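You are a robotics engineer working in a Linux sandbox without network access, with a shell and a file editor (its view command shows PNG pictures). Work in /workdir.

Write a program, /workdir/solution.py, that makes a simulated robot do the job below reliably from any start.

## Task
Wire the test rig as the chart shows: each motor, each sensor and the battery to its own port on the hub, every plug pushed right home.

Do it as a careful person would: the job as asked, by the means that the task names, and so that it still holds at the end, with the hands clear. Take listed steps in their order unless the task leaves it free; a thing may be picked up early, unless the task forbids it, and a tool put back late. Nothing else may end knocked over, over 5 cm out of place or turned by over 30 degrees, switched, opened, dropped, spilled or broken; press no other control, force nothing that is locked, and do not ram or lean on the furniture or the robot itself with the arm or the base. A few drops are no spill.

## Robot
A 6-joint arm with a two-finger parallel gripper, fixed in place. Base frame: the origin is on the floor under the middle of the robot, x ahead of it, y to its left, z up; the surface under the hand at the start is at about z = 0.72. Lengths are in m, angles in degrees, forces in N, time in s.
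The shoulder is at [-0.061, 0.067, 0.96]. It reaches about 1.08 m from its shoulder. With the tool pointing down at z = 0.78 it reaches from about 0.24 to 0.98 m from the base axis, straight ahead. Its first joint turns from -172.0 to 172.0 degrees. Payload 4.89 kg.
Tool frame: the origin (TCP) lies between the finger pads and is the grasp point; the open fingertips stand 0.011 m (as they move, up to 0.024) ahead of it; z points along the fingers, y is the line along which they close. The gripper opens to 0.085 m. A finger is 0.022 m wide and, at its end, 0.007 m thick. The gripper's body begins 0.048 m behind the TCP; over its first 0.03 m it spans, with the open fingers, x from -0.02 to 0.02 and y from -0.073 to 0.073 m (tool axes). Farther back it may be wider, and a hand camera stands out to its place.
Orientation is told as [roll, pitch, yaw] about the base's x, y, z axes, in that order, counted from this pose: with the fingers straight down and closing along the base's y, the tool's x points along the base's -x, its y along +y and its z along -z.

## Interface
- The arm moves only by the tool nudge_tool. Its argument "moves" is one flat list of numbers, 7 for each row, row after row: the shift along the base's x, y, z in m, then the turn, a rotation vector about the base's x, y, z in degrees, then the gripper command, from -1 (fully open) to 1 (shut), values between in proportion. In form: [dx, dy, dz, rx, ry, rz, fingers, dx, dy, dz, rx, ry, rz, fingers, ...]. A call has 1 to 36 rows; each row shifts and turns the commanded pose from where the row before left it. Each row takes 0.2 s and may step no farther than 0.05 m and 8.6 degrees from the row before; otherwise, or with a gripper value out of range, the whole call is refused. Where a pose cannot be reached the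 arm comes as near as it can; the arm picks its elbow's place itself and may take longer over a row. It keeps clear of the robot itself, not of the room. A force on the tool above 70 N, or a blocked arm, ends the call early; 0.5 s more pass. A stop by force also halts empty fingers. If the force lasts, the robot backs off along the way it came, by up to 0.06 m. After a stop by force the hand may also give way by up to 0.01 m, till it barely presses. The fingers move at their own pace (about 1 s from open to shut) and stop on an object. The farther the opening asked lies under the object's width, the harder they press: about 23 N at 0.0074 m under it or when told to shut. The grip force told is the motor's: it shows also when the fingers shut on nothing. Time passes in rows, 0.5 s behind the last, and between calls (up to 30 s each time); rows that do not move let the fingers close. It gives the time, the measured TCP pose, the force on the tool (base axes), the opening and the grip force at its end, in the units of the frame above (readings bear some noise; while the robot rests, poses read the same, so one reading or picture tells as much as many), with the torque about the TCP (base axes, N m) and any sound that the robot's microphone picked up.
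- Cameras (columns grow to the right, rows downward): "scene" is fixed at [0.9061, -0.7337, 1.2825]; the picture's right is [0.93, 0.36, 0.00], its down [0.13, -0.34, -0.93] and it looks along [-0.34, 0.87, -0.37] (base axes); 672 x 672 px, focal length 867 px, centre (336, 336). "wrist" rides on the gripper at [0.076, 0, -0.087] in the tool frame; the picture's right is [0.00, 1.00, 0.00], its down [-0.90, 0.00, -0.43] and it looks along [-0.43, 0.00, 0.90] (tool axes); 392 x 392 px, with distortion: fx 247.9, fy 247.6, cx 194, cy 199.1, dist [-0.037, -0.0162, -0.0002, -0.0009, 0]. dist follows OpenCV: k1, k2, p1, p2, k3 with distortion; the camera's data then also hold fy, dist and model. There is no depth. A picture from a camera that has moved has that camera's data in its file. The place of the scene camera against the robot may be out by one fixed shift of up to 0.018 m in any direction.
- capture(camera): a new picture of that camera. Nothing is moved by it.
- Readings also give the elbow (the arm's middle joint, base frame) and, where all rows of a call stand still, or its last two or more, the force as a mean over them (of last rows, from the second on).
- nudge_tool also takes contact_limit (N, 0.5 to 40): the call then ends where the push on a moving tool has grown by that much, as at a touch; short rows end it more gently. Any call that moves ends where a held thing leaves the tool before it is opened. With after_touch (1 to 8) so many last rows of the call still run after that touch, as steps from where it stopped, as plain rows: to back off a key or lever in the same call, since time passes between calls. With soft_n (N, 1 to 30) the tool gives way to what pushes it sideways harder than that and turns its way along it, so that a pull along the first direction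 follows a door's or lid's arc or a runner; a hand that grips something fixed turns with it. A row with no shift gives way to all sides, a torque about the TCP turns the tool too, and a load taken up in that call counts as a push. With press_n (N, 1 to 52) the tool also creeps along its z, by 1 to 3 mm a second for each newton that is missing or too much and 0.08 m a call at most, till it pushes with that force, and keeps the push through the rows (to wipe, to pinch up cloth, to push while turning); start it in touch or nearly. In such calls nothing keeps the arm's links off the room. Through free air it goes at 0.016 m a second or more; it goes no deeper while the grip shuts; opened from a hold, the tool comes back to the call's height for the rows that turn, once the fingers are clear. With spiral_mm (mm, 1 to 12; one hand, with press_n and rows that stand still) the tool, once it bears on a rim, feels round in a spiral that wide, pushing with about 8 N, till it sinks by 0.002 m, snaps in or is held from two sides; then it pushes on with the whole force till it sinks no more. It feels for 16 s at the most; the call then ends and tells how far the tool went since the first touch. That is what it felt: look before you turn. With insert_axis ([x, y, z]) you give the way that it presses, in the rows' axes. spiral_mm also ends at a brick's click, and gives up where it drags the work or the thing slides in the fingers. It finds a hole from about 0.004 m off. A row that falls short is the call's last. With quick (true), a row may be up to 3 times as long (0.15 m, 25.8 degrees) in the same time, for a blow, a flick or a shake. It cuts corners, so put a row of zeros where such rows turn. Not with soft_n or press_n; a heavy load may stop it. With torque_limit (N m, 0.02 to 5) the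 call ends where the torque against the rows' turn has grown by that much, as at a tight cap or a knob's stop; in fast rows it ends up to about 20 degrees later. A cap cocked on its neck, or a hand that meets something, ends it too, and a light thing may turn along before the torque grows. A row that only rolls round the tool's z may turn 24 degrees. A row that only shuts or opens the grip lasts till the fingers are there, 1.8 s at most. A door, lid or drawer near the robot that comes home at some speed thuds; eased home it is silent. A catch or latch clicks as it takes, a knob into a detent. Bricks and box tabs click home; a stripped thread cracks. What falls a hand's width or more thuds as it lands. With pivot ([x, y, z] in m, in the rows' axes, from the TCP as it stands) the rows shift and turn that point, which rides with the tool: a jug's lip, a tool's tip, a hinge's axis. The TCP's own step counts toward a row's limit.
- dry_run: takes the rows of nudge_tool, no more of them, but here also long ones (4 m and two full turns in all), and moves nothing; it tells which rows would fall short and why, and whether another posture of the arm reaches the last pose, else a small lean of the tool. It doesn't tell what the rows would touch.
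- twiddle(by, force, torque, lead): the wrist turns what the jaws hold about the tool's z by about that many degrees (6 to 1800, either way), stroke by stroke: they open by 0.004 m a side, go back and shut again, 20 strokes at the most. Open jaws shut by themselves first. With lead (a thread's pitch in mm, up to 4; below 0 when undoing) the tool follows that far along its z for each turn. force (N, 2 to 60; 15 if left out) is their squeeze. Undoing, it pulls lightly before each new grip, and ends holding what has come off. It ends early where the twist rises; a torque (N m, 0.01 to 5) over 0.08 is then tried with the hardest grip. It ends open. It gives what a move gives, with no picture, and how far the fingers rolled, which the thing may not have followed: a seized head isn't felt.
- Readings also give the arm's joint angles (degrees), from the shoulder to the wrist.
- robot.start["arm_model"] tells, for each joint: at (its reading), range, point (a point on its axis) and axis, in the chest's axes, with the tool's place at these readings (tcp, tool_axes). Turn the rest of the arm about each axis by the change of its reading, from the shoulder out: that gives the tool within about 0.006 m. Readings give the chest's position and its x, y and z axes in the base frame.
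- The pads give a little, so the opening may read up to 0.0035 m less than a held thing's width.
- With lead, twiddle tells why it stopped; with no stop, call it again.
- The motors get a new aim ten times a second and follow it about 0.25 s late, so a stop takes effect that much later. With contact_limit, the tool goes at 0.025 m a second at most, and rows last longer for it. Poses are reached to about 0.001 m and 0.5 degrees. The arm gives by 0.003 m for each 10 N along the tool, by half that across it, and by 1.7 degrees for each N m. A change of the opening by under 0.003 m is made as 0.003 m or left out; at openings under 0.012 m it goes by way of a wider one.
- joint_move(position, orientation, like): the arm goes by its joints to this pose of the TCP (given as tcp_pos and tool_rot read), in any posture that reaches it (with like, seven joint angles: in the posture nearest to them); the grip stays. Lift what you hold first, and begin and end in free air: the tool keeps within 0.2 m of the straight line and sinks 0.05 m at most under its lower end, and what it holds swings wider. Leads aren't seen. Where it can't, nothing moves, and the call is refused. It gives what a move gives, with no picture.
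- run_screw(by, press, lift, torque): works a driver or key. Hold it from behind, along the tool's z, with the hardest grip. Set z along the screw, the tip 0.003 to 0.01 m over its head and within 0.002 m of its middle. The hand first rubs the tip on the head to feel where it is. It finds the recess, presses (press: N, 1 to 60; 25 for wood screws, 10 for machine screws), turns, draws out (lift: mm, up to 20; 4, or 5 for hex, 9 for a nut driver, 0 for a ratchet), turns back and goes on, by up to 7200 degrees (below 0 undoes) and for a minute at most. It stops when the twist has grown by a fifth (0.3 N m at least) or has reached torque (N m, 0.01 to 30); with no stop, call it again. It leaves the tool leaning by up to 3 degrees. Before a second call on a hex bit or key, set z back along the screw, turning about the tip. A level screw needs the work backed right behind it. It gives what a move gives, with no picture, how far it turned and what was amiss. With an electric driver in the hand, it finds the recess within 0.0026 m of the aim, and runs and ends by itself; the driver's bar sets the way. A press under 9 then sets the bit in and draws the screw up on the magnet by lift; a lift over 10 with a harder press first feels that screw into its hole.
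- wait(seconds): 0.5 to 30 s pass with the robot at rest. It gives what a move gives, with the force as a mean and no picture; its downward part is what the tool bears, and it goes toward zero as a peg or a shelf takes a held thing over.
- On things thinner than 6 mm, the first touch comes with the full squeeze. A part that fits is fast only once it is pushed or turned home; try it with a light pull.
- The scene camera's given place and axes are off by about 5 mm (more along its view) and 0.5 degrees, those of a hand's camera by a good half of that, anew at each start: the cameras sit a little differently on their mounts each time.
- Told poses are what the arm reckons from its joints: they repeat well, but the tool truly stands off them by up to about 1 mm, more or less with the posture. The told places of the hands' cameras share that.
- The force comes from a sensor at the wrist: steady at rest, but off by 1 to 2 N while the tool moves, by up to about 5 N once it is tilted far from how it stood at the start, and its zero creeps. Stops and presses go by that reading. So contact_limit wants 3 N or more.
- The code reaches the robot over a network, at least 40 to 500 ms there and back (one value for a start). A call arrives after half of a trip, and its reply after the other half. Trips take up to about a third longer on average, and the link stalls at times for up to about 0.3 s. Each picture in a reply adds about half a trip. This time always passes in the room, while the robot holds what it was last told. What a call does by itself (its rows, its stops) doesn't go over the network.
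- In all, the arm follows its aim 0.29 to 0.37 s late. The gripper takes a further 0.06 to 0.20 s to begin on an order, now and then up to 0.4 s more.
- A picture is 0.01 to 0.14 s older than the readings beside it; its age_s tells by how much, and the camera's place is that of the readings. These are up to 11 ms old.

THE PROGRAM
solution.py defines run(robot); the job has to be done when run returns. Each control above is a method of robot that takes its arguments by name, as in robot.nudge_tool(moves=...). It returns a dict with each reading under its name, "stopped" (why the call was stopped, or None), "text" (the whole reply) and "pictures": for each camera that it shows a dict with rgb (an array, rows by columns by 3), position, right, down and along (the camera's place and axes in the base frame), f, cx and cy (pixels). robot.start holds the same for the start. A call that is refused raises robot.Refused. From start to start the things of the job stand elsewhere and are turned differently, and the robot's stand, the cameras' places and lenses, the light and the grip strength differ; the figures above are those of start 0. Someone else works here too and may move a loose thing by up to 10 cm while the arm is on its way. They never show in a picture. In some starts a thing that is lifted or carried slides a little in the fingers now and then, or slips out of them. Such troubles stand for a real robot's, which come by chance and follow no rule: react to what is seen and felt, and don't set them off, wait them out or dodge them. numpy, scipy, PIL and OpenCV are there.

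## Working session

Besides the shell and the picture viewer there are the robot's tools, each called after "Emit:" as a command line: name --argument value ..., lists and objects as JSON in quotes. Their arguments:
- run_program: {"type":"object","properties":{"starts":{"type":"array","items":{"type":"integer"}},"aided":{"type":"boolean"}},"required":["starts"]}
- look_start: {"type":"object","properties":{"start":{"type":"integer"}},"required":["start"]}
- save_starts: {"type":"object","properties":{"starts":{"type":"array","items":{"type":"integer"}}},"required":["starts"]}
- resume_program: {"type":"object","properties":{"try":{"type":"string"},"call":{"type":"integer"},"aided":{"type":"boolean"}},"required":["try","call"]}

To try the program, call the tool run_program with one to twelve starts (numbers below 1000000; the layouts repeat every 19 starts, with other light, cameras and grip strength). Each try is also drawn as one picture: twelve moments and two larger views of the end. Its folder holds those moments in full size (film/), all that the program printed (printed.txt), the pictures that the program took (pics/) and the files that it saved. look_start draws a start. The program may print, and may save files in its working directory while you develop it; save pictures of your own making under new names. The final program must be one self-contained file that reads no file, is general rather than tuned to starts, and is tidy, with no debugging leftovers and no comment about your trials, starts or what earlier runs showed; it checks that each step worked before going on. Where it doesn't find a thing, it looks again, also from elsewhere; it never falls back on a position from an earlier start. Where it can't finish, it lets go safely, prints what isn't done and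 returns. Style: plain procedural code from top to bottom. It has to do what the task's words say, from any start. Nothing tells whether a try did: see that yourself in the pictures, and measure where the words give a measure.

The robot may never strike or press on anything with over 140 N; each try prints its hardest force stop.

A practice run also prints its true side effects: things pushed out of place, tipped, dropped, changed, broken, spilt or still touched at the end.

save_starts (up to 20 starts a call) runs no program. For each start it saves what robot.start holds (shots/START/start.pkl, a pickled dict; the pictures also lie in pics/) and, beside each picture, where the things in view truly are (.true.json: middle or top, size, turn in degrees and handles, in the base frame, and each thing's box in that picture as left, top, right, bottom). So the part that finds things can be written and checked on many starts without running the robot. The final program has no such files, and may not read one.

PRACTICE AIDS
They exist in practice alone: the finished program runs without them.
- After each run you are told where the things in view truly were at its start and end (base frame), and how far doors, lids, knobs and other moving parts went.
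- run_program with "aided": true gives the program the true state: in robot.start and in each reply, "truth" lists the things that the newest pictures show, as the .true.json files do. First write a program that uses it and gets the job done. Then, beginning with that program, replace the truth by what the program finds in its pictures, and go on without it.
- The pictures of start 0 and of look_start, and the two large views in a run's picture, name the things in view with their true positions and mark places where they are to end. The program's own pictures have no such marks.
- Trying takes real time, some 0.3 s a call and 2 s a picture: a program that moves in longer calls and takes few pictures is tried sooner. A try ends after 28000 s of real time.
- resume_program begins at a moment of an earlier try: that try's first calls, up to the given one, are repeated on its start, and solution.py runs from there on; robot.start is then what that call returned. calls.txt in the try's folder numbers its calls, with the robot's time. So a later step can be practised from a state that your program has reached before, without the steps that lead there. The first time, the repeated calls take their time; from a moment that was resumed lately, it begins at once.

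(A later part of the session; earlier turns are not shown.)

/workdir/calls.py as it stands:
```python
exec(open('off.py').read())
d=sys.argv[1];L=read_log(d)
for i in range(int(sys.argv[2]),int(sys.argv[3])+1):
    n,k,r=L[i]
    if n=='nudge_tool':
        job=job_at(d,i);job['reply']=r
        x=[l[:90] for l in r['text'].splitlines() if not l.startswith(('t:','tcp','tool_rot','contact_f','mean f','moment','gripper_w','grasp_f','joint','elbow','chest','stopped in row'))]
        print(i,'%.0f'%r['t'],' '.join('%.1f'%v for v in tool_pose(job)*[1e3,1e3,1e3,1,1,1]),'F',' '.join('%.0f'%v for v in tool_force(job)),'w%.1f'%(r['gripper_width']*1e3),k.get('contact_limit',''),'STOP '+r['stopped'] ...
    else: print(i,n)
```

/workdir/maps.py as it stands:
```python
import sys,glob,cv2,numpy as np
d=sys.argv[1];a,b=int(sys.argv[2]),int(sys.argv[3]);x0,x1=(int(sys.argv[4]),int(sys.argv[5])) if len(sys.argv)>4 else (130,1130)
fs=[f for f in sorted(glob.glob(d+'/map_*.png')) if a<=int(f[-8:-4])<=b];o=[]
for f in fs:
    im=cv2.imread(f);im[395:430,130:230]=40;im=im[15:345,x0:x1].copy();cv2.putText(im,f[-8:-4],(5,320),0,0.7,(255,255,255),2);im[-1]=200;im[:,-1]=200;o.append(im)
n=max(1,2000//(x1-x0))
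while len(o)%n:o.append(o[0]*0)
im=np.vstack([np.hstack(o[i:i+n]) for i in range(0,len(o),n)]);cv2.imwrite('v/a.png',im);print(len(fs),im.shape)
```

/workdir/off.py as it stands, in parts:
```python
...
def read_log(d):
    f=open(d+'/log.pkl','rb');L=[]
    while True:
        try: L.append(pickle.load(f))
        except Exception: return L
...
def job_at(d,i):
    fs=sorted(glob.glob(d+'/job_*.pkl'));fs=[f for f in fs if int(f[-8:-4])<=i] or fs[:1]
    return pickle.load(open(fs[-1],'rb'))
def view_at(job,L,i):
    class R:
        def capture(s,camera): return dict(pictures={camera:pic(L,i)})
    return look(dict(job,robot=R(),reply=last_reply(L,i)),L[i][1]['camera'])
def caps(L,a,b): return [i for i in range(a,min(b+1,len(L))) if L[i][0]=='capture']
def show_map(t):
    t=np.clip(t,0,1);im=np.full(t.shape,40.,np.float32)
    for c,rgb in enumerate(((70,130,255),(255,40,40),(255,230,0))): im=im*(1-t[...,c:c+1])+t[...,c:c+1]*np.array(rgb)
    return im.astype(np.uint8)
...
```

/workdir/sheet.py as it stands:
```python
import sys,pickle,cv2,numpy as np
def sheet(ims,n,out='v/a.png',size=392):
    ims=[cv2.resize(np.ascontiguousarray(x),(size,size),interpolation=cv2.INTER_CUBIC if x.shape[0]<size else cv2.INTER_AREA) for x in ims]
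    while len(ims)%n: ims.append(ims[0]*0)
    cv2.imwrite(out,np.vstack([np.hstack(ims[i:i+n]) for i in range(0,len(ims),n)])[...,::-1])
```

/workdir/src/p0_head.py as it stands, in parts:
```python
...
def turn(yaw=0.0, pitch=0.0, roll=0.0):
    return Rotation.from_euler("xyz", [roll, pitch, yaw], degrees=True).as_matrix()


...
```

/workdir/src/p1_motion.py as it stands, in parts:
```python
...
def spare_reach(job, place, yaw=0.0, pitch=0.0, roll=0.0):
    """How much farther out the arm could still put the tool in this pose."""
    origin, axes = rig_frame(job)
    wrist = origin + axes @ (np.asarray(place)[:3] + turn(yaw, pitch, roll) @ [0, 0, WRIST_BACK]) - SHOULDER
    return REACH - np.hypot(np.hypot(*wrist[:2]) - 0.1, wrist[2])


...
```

View /workdir/v/a.png

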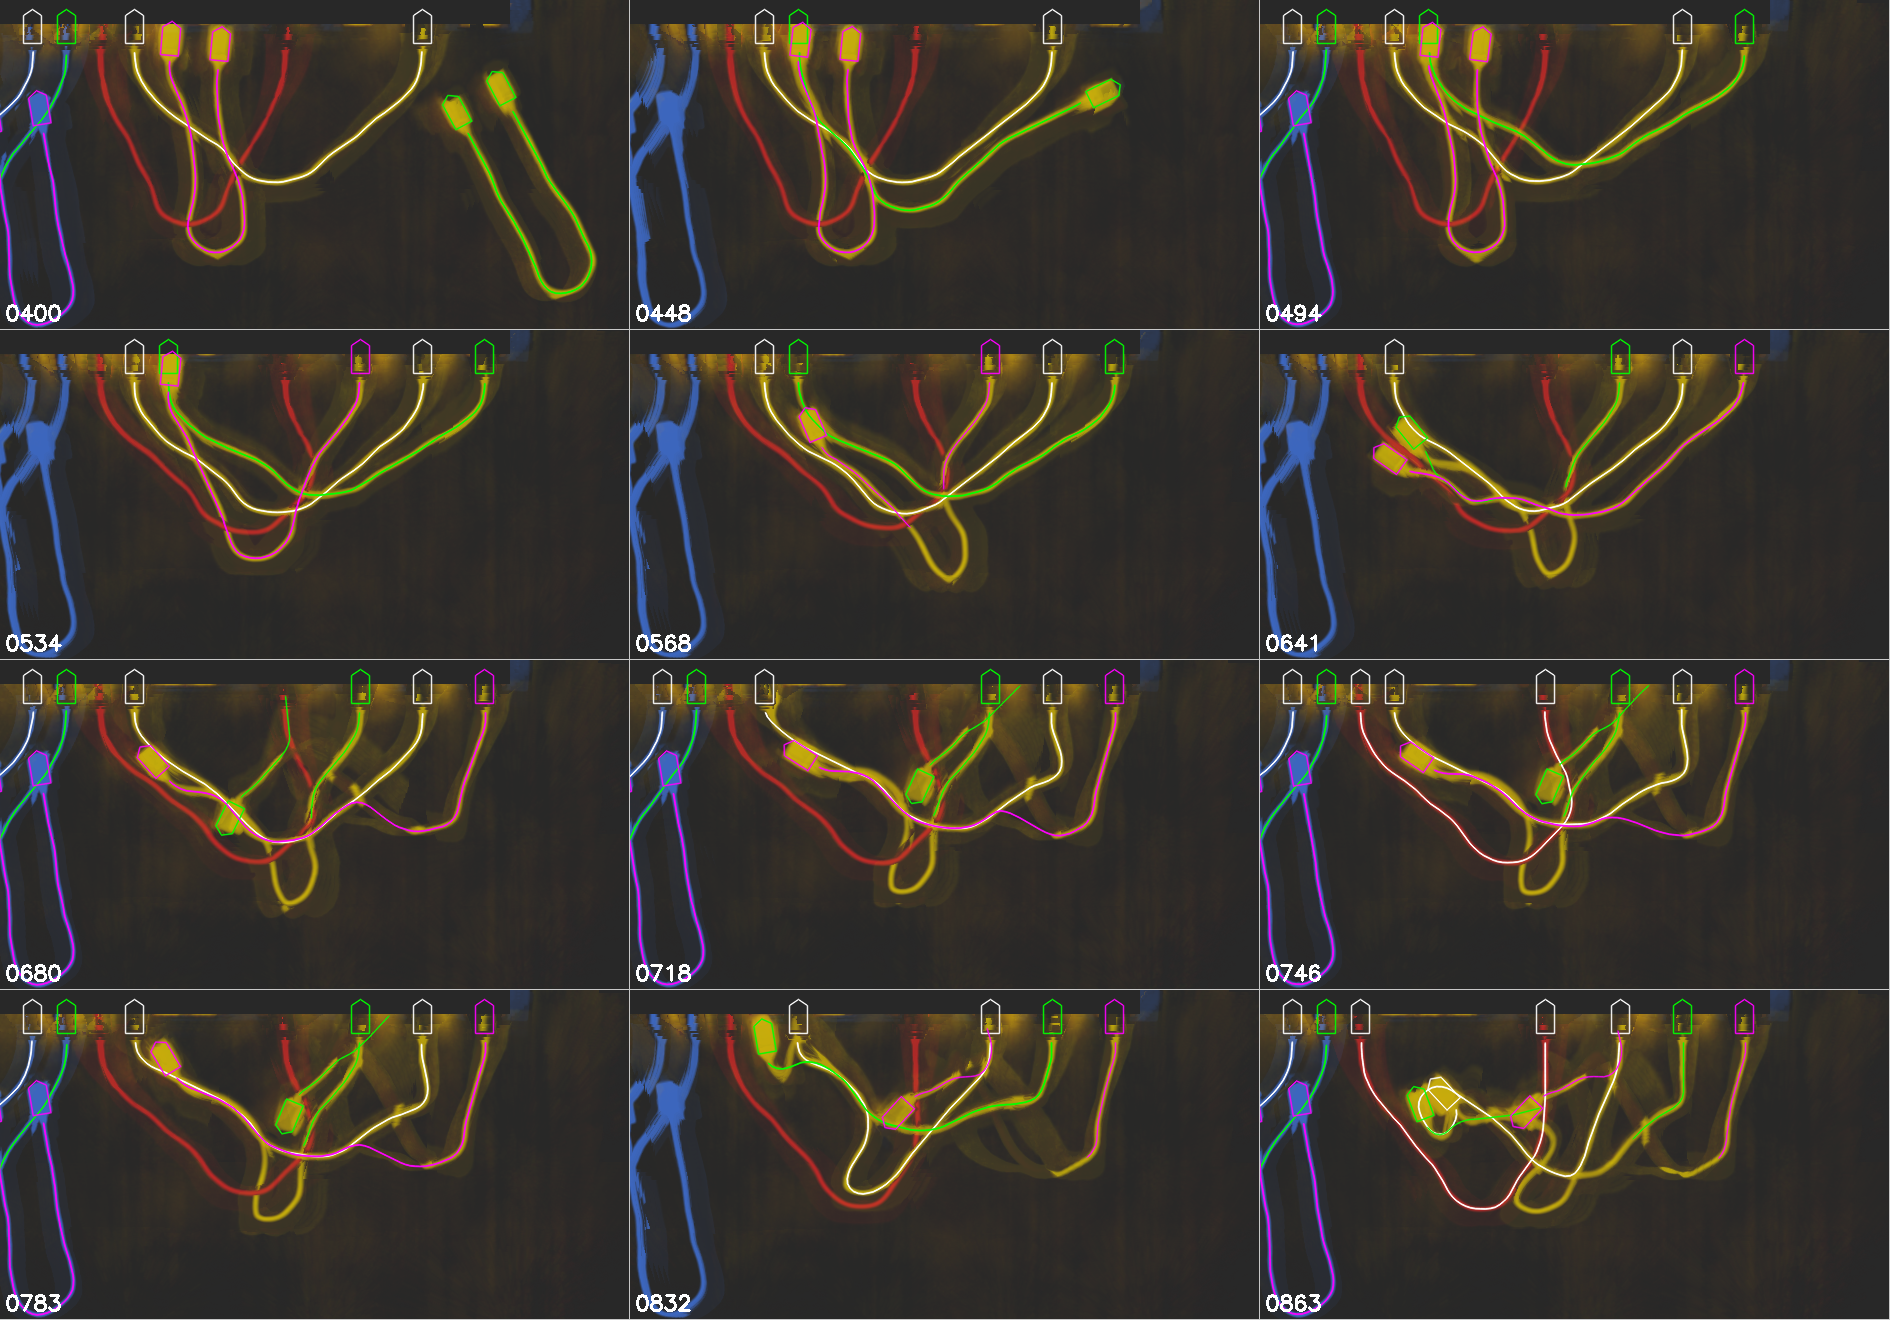

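```bash
cd /workdir; python3 maps.py runs/010_start5 250 1230 480 1130; cp v/a.png v/b.png; python3 maps.py runs/010_start15 250 560 480 1130
```

```text
25 (2970, 1950, 3)
8 (990, 1950, 3)
```

View /workdir/v/b.png

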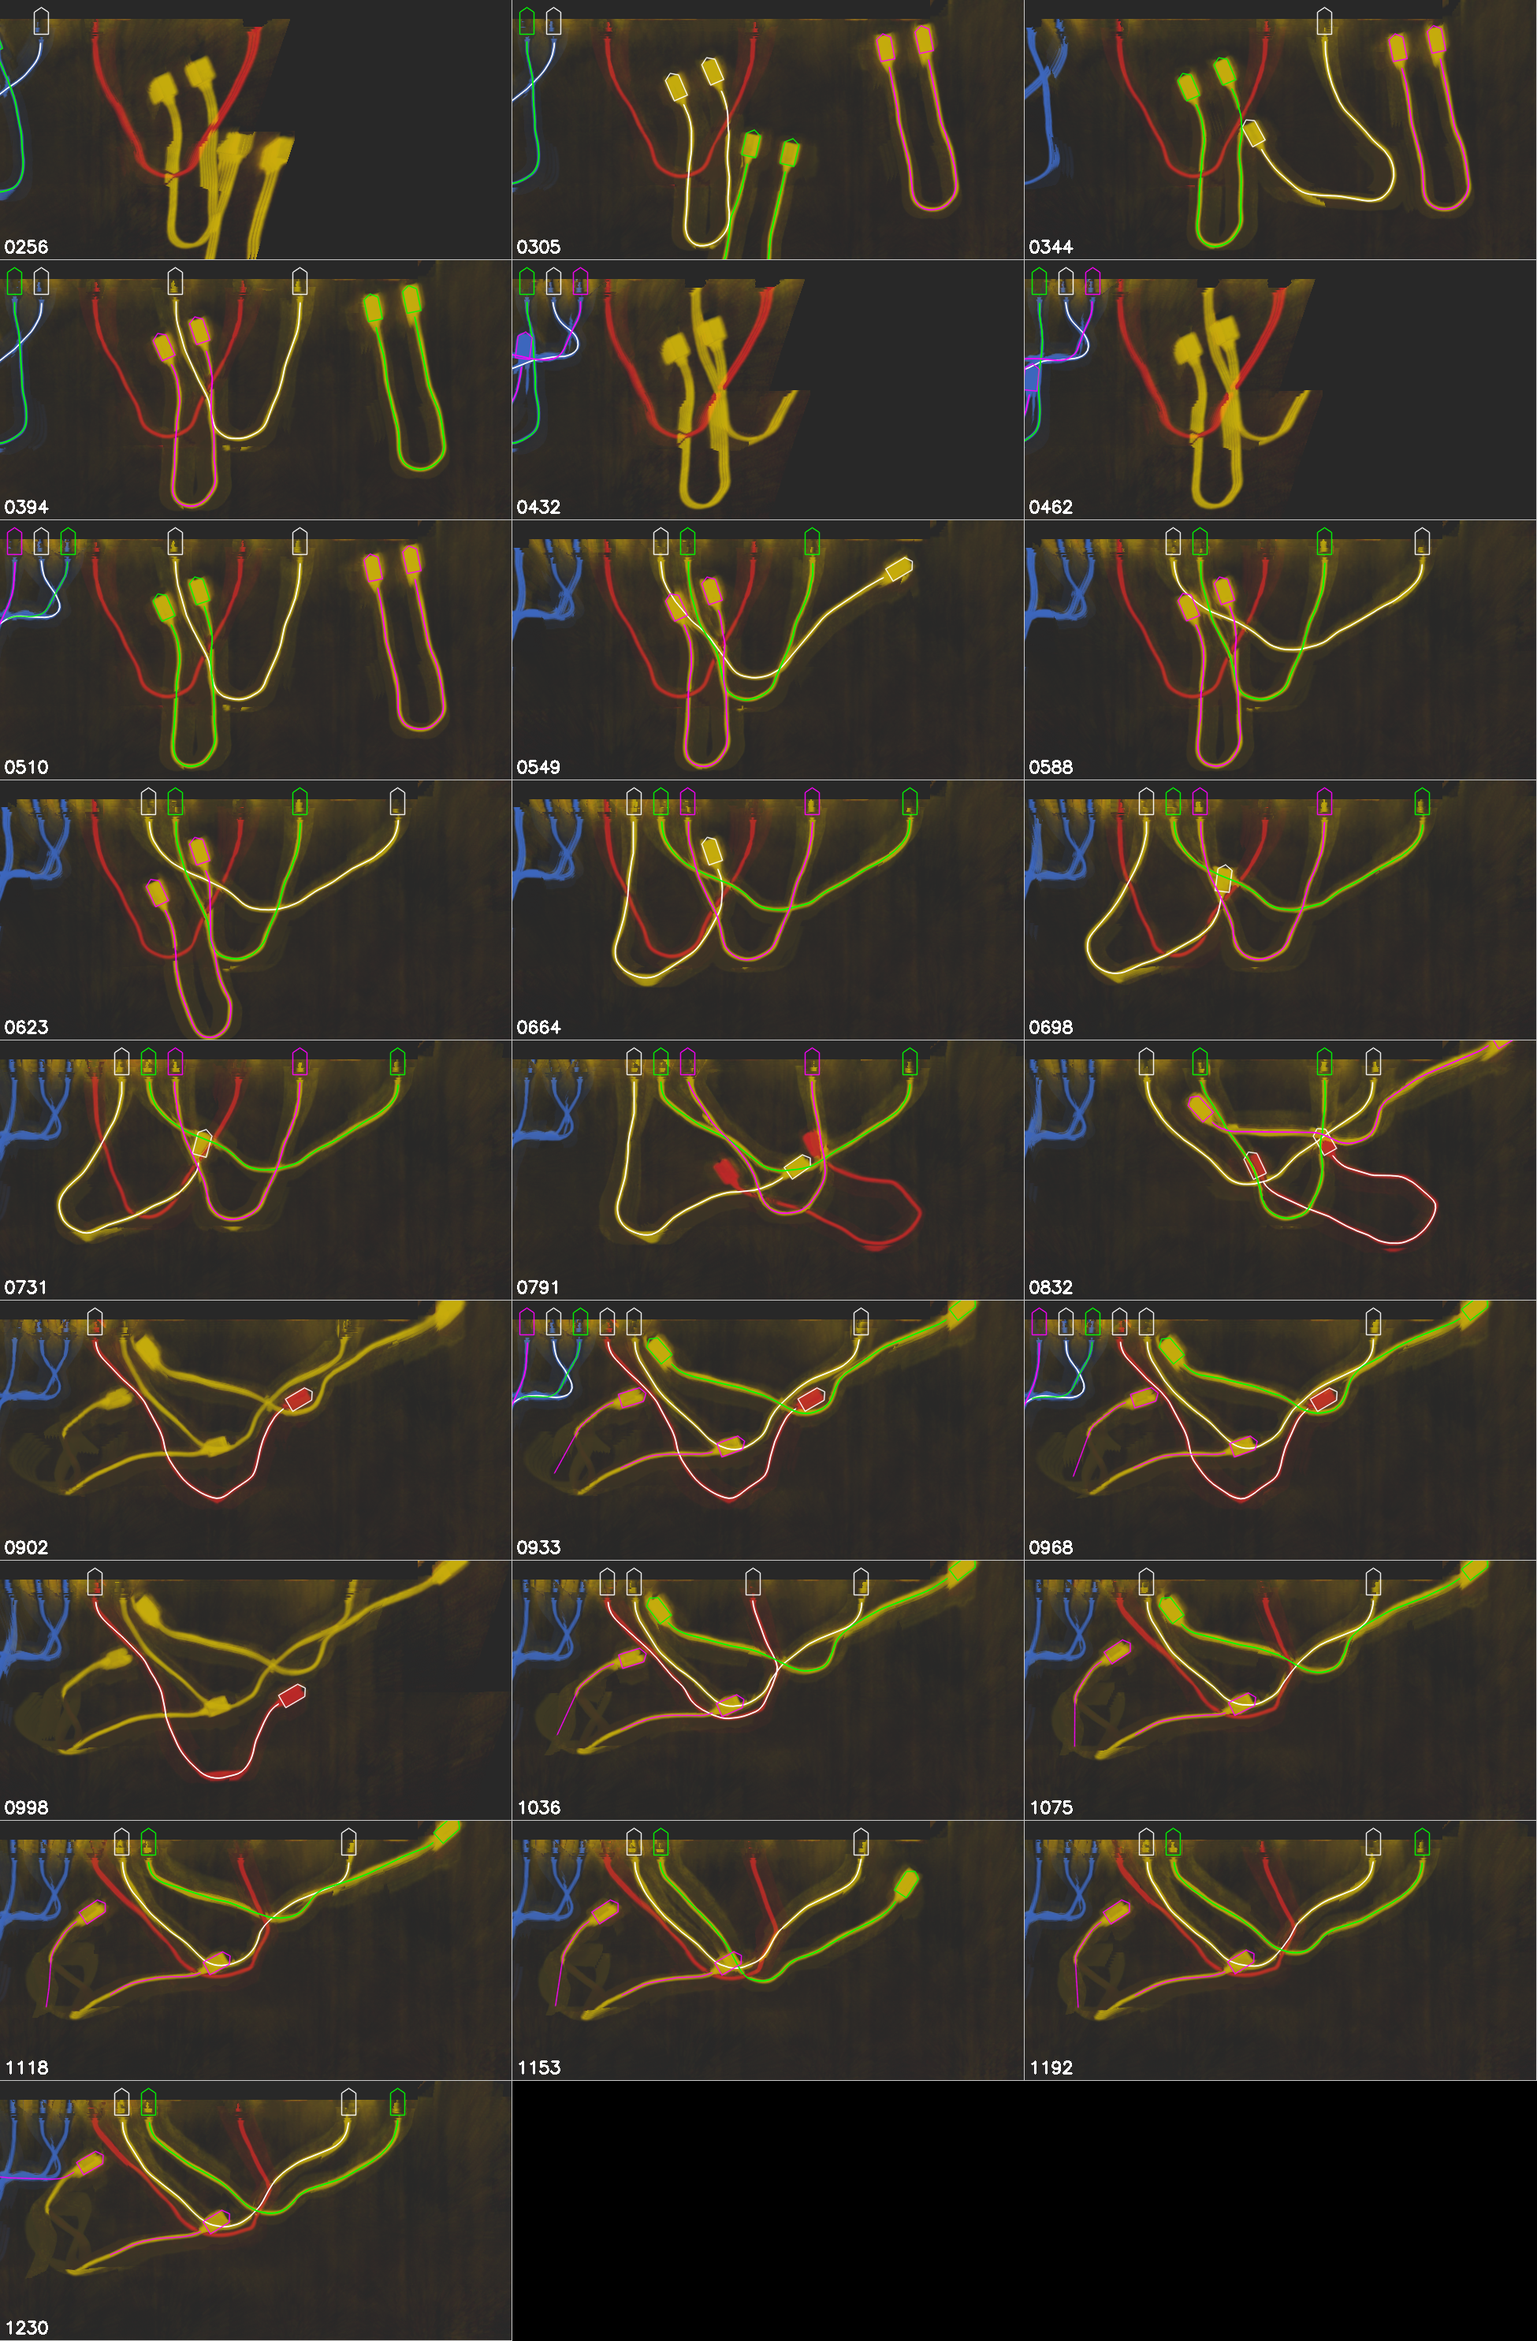

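View /workdir/v/a.png

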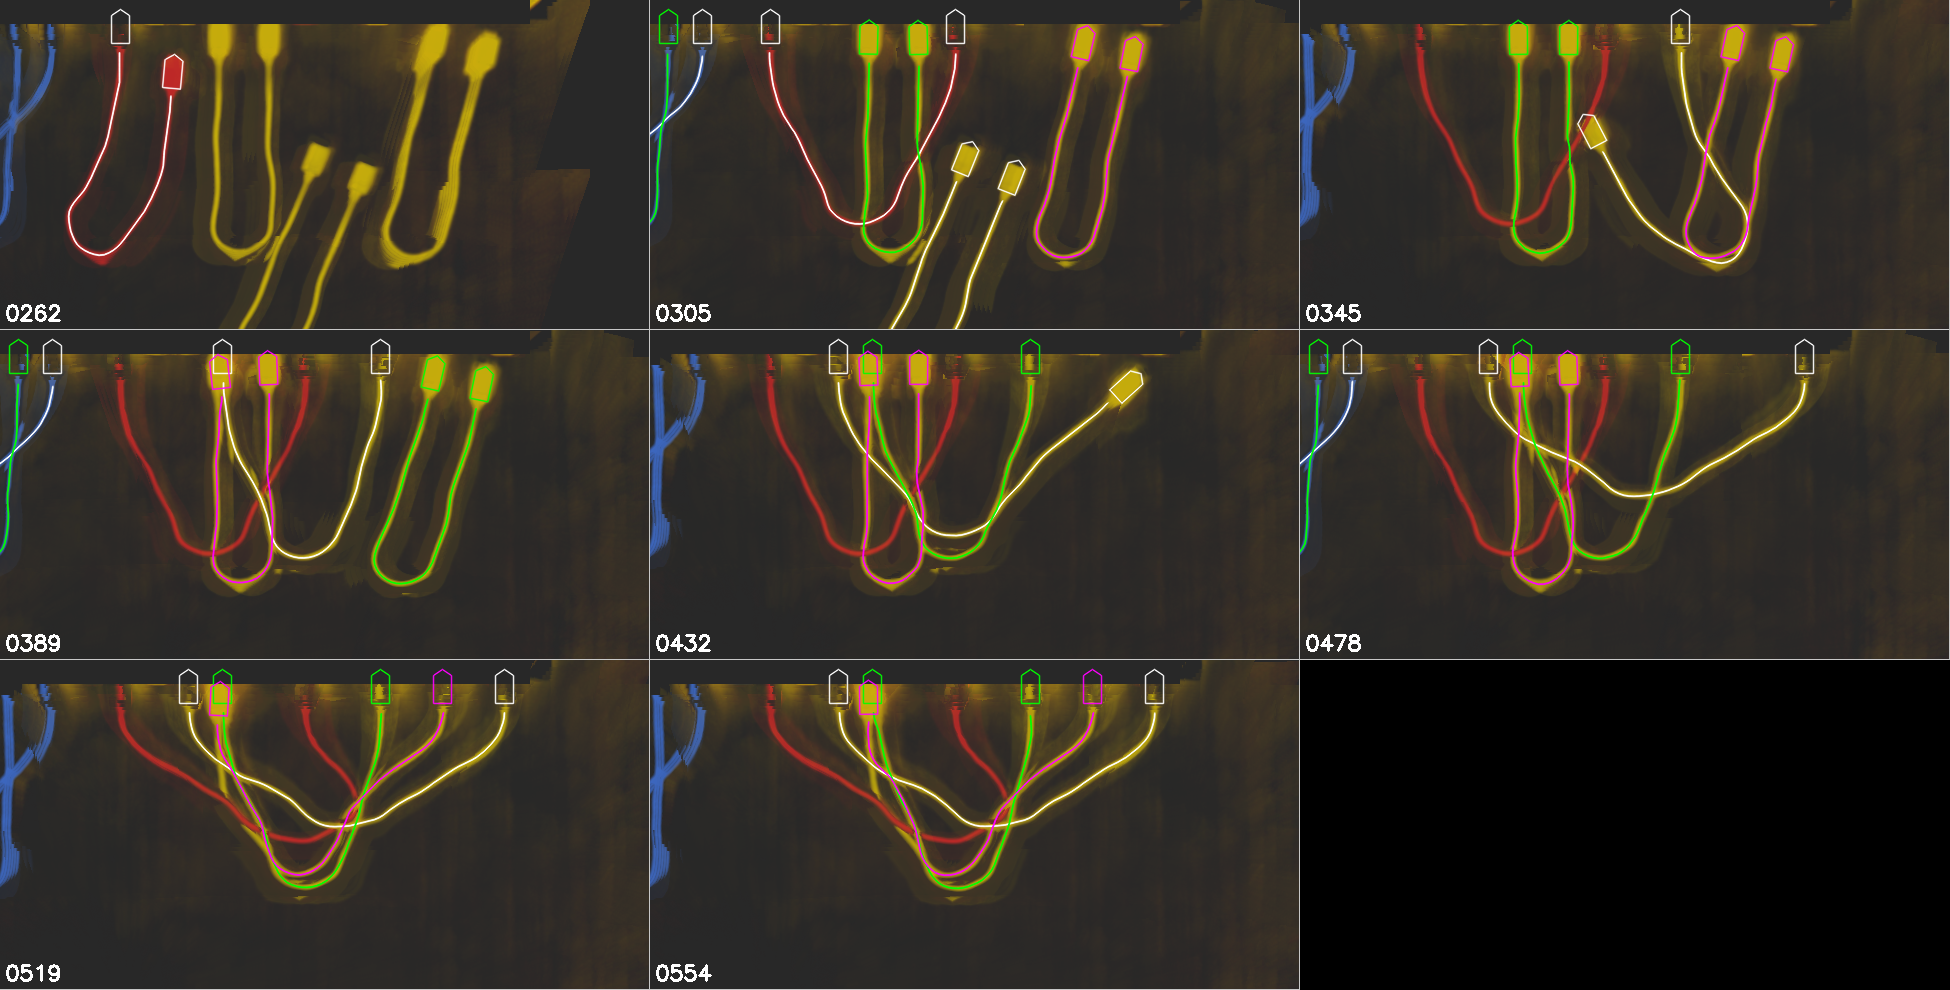

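```bash
cd /workdir; python3 calls.py runs/010_start5 739 760 | grep -v capture; echo; python3 calls.py runs/010_start5 799 818| grep -v capture;  echo; python3 calls.py runs/010_start5 840 860| grep -v capture; ls runs/010_start5 | grep -v -e job_ -e map_; ls runs/010_start5/film
```

```text
740 1224 -150.5 -127.7 110.2 -14.1 -10.0 0.2 F -1 0 -1 w26.0  
741 1226 -150.5 -127.6 64.4 -14.0 -9.9 -0.3 F -0 -0 0 w26.0  
742 1228 -143.7 -129.8 29.6 -14.1 -10.0 0.2 F -0 0 0 w26.0 4 
743 1230 -129.5 -132.5 29.3 -13.6 -9.9 0.2 F -1 0 -1 w26.0 5 
744 1231 -129.3 -132.3 29.4 -13.5 -9.8 -0.3 F -0 0 0 w18.0  
745 1234 -168.1 -123.1 32.3 -13.5 -9.8 -0.3 F 1 -0 -0 w18.0 5 
746 1237 -167.7 -123.2 89.9 -13.6 -10.0 0.2 F -0 -0 -1 w18.0 6.0 
747 1244 -109.9 -253.7 89.3 -4.5 -10.0 0.4 F 1 3 -2 w18.0 6.0 STOP 32: the force on the tool changed b
748 1246 -106.1 -260.7 88.2 -3.3 -9.5 0.4 F 1 4 -2 w18.0 6.0 STOP 4: the force on the tool changed by
749 1247 -106.5 -262.2 72.3 -3.1 -9.8 -0.2 F 1 3 -1 w18.0 6 
750 1249 -117.3 -262.2 70.3 -3.1 -9.8 0.0 F 2 5 -0 w18.0 6 STOP 1: the force on the tool changed by
751 1252 -116.0 -263.9 32.9 -3.1 -10.1 -0.2 F 1 5 3 w18.0 4 
752 1254 -115.7 -263.9 32.9 -2.9 -10.4 0.0 F -0 -0 0 w30.0  
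753 1255 -117.1 -263.4 107.5 -3.3 -9.6 -0.5 F 1 4 -2 w30.4  
754 1256 -117.0 -263.3 110.3 -3.3 -9.6 -0.5 F 1 4 -2 w30.8  
755 1258 -104.2 -400.0 190.0 0.3 0.0 -0.1 F -0 0 0 w85.2   heard: pop, pop
757 1260 -80.2 -251.1 189.8 -0.2 0.0 0.0 F -1 -0 1 w85.2  
759 1262 -79.9 -88.1 190.5 -0.2 0.0 0.0 F -0 -1 0 w85.2  

800 1328 -153.1 -231.1 110.0 -54.8 -9.7 0.0 F -0 0 -0 w26.4  
801 1330 -152.6 -230.9 65.0 -55.3 -10.0 0.1 F -0 -1 0 w26.4  
802 1332 -148.6 -236.1 28.6 -54.8 -10.0 0.1 F 0 0 -0 w26.4 4 
803 1334 -148.5 -236.0 28.4 -54.7 -10.2 -0.3 F -0 0 0 w18.0  
804 1337 -171.0 -203.9 31.5 -54.8 -10.3 -0.3 F 3 -3 -1 w18.0 5 
805 1340 -172.0 -203.6 89.7 -54.9 -10.1 0.1 F 1 0 -2 w18.0 6.5  heard: pop
806 1346 -99.7 -289.7 88.7 -13.0 -9.9 0.3 F 1 2 -1 w18.0 6.5 STOP 25: the force on the tool changed b
807 1348 -77.0 -323.7 89.4 0.6 -10.4 0.1 F -1 1 -0 w18.0 6.5  heard: pop
808 1351 -45.6 -320.7 58.1 0.1 -10.0 -0.3 F 0 0 -0 w18.0 6.5 
810 1353 -33.1 -322.9 53.0 0.0 -10.3 0.1 F -0 0 -0 w18.0 6 
811 1354 -32.8 -322.1 53.0 0.0 -10.3 0.1 F -1 -1 -0 w18.0 6 
812 1357 -19.8 -322.0 53.0 0.0 -9.7 0.1 F -2 -0 -1 w18.0 21 STOP 12: the force on the tool changed b heard: snap
813 1359 -19.7 -322.1 52.9 0.0 -9.7 0.2 F -2 -0 -1 w18.0 18.737258314496728 STOP 8: the force on the tool changed by
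814 1361 -19.3 -321.3 53.3 0.0 -10.1 0.0 F -1 -0 -0 w24.0  
815 1362 -19.1 -321.8 109.0 0.0 -10.1 0.0 F 0 0 -1 w24.0  
816 1363 -19.0 -321.7 110.5 0.0 -10.1 0.0 F -0 0 -1 w24.0  
817 1365 -109.5 -406.1 190.6 0.0 -0.2 -0.1 F -1 0 -0 w85.2  

841 1413 -142.0 -170.0 110.0 25.6 0.0 0.0 F 0 -0 0 w25.6  
842 1414 -140.0 -170.5 65.7 25.5 0.0 0.0 F 0 -0 1 w25.6  
843 1415 -141.4 -170.5 65.8 25.5 0.0 0.0 F -0 -1 1 w25.6 6 
844 1417 -141.0 -170.2 64.8 25.0 0.0 0.0 F -1 -0 1 w25.6 6 
845 1418 -139.9 -170.7 65.9 25.5 0.0 0.0 F -0 -1 1 w25.6 6 
846 1420 -141.0 -170.1 29.7 25.5 0.0 0.0 F -1 -0 -0 w25.6 4 
847 1422 -145.9 -172.6 29.9 25.5 0.0 0.0 F -0 0 0 w25.6 5 
848 1423 -146.5 -173.6 29.8 25.5 0.0 0.0 F -1 -0 1 w18.0  
849 1426 -170.9 -185.8 33.3 25.5 0.0 -0.1 F -0 -1 2 w18.0 5 STOP 10: the force on the tool changed b
850 1428 -171.3 -184.8 74.5 25.5 0.0 0.0 F -1 0 0 w18.0 5.5 
851 1436 -84.8 -27.2 74.3 3.7 0.2 0.2 F -0 -2 -1 w18.0 5.5 
852 1438 -73.0 -6.7 74.4 0.5 0.1 0.2 F -0 -3 -1 w18.0 5.5 STOP 6: the force on the tool changed by
853 1440 -73.1 0.1 75.1 0.0 -0.3 -0.1 F -0 -1 0 w18.0 5.5  heard: pop
854 1442 -42.4 0.5 58.9 0.0 -0.1 -0.1 F -1 -1 0 w18.0 5.5 
856 1444 -29.8 0.0 54.4 0.0 0.3 0.2 F -1 -1 1 w18.0 6 
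857 1447 -16.5 0.1 54.5 0.0 0.9 0.1 F -2 -0 0 w18.0 21 STOP 12: the force on the tool changed b heard: snap
858 1449 -16.5 0.3 54.4 0.0 0.8 0.0 F -3 -0 -0 w18.0 18.87869556571938 STOP 7: the force on the tool changed by
859 1451 -16.2 0.3 54.7 -0.1 0.2 0.2 F -2 1 1 w23.6  
860 1452 -16.2 -1.1 109.2 0.0 0.1 0.1 F -0 -1 -0 w24.0  
calls.txt
film
film.png
log.pkl
notes.txt
pics
printed.txt
solution.py
00_0s.png
01_49s.png
02_151s.png
03_242s.png
04_470s.png
05_727s.png
06_996s.png
07_1230s.png
08_1691s.png
09_2082s.png
10_2709s.png
11_2998s.png
```

```bash
cd /workdir; python3 - <<'E'
import glob,cv2,numpy as np
o=[]
for d in sorted(glob.glob('runs/010_*'))+['runs/009_start2','runs/009_start12','runs/006_start9']:
    fs=sorted(glob.glob(d+'/map_*.png'))
    if not fs: continue
    im=cv2.imread(fs[0])[15:440,130:1130].copy()
    for x in (0,-0.1,-0.2,-0.3): cv2.line(im,(0,int((0.03-x)*1000)-15),(1000,int((0.03-x)*1000)-15),(90,90,90),1)
    for y in np.arange(-0.5,0.5,0.1): cv2.line(im,(int((0.6-y)*1000)-130,0),(int((0.6-y)*1000)-130,425),(90,90,90) if abs(y)>0.01 else (160,160,160),1)
    cv2.putText(im,d[-7:],(800,400),0,1,(255,255,255),2);o.append(cv2.resize(im,None,fx=0.62,fy=0.62,interpolation=cv2.INTER_AREA))
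while len(o)%3:o.append(o[0]*0)
cv2.imwrite('v/a.png',np.vstack([np.hstack(o[i:i+3]) for i in range(0,len(o),3)]))
E
ls shots; head -c 1500 shots/3/*scene*.true.json shots/3/pics/*scene*.true.json 2>/dev/null | head -60
```

```text
0
1
10
11
12
13
14
15
16
17
18
2
3
4
5
6
7
8
9
==> shots/3/pics/000_scene.true.json <==
{"time_s": 0.0, "things": [{"name": "blue lead", "centre": [0.291, 0.526, 0.724], "corners": [[0.274, 0.449, 0.723], [0.365, 0.6, 0.727], [0.322, 0.626, 0.727], [0.23, 0.466, 0.722]], "top_z": 0.727, "box": [176, 279, 289, 317]}, {"name": "blue plug", "centre": [0.334, 0.645, 0.727], "size": [0.018, 0.015, 0.05], "yaw": -31.0, "tilt": 90, "foot_top_z": [0.72, 0.735], "box": [271, 270, 297, 283]}, {"name": "blue plug", "centre": [0.377, 0.62, 0.727], "size": [0.018, 0.015, 0.05], "yaw": -31.0, "tilt": 90, "foot_top_z": [0.72, 0.735], "box": [288, 278, 314, 291]}, {"name": "blue lead", "centre": [0.367, 0.568, 0.723], "corners": [[0.47, 0.59, 0.727], [0.448, 0.634, 0.727], [0.283, 0.55, 0.722], [0.311, 0.513, 0.722]], "top_z": 0.727, "box": [227, 286, 344, 308]}, {"name": "blue plug", "centre": [0.468, 0.644, 0.727], "size": [0.018, 0.015, 0.05], "yaw": -63.0, "tilt": 90, "foot_top_z": [0.72, 0.735], "box": [341, 281, 371, 293]}, {"name": "blue plug", "centre": [0.49, 0.6, 0.727], "size": [0.018, 0.015, 0.05], "yaw": -64.0, "tilt": 90, "foot_top_z": [0.72, 0.735], "box": [344, 292, 375, 305]}, {"name": "blue lead", "centre": [0.465, 0.375, 0.723], "corners": [[0.441, 0.3, 0.722], [0.546, 0.442, 0.727], [0.505, 0.471, 0.727], [0.399, 0.32, 0.722]], "top_z": 0.727, "box": [225, 330, 358, 381]}, {"name": "blue plug", "centre": [0.518, 0.49, 0.727], "size": [0.018, 0.015, 0.05], "yaw": -35.0, "tilt": 90, "foot_top_z": [0.72, 0.735], "box": [338, 320, 368, 336]},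 {"name": "blue plug
```

View /workdir/start0/pics/000_scene.png

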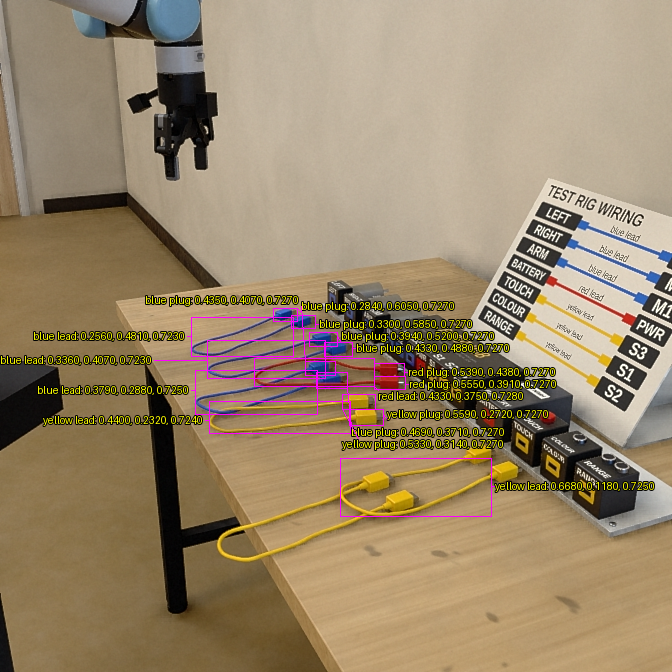

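View /workdir/v/a.png

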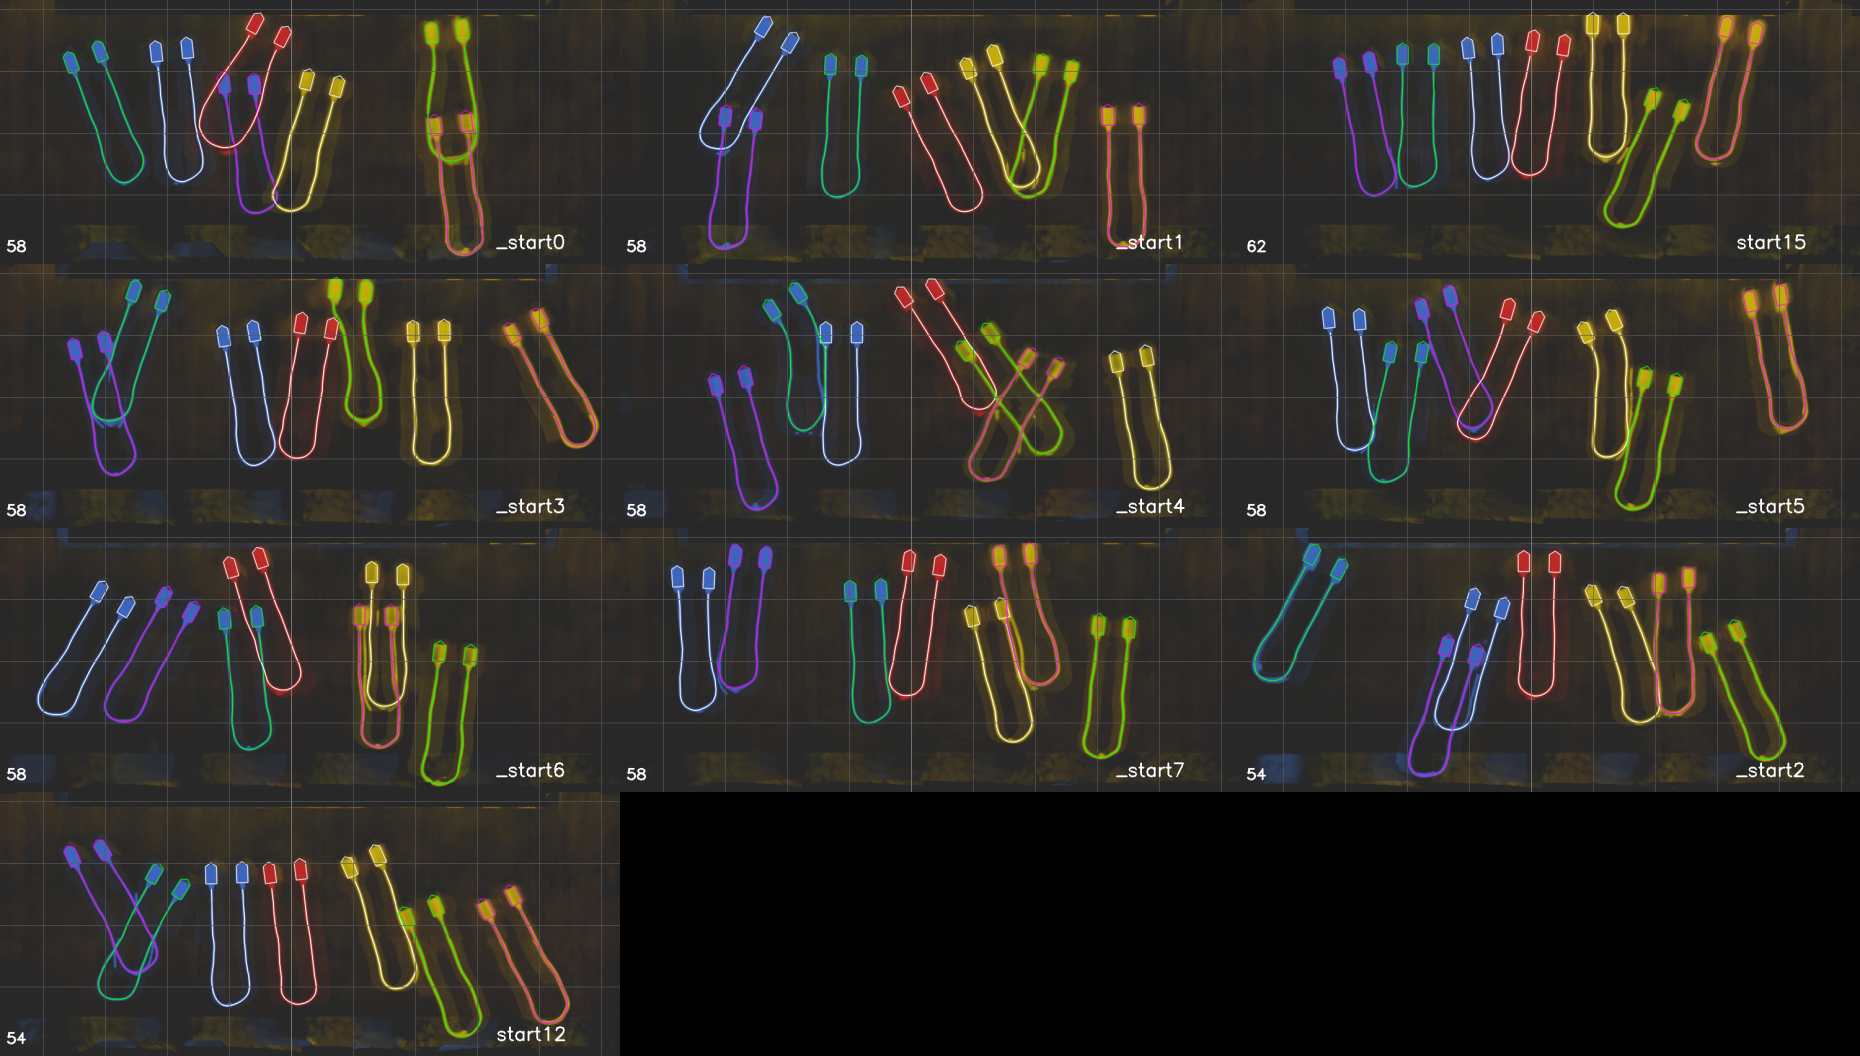

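```bash
cd /workdir; cat > t1.py <<'E'
exec(open('off.py').read())
d='runs/010_start4';L=read_log(d);ims=[]
for a in (58,960):
    job=job_at(d,a)
    for i in caps(L,a+1,a+8):
        v=view_at(job,L,i);ims.append(np.ascontiguousarray(v['rgb'][::-1,::-1]))
    for i in caps(L,a+1,a+8):
        v=view_at(job,L,i);ims.append(np.ascontiguousarray(show_map(v['tint'])[::-1,::-1]))
sheet(ims,4)
for d in sorted(glob.glob('runs/010_*')):
    job=job_at(d,60);print(d[-7:],job['rig'],[round(spare_reach(job,(x,y,0.03)),3) for x,y in ((-0.1,-0.44),(-0.15,-0.44),(-0.15,-0.48),(-0.2,-0.5),(-0.1,0.4))], (-job['rig'][:3]@turn(job['rig'][3]))[:2])
E
python3 t1.py
```

```text
_start0 [ 0.5961  0.4134  0.7209 45.0801] [np.float64(0.112), np.float64(0.147), np.float64(0.119), np.float64(0.136), np.float64(0.238)] [-0.7136  0.1301]
_start1 [ 0.8133 -0.1795  0.7204  0.0095] [np.float64(-0.011), np.float64(0.025), np.float64(-0.005), np.float64(0.013), np.float64(0.2)] [-0.8133  0.1796]
start15 [ 0.7028  0.5194  0.7213 45.0343] [np.float64(-0.005), np.float64(0.035), np.float64(0.01), np.float64(0.034), np.float64(0.103)] [-0.8641  0.1302]
_start3 [ 0.6669  0.4836  0.7199 45.0537] [np.float64(0.035), np.float64(0.074), np.float64(0.048), np.float64(0.07), np.float64(0.149)] [-0.8134  0.1304]
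_start4 [ 0.667   0.4834  0.72   44.9809] [np.float64(0.036), np.float64(0.075), np.float64(0.048), np.float64(0.07), np.float64(0.149)] [-0.8135  0.1296]
_start5 [ 0.7031  0.519   0.7209 44.9936] [np.float64(-0.005), np.float64(0.035), np.float64(0.01), np.float64(0.034), np.float64(0.103)] [-0.8642  0.1301]
_start6 [ 0.7019  0.5194  0.7202 45.0441] [np.float64(-0.004), np.float64(0.036), np.float64(0.011), np.float64(0.035), np.float64(0.103)] [-0.8635  0.1297]
_start7 [ 0.7384  0.4123  0.7209 44.9802] [np.float64(-0.03), np.float64(0.006), np.float64(-0.023), np.float64(-0.005), np.float64(0.185)] [-0.8138  0.2303]
```

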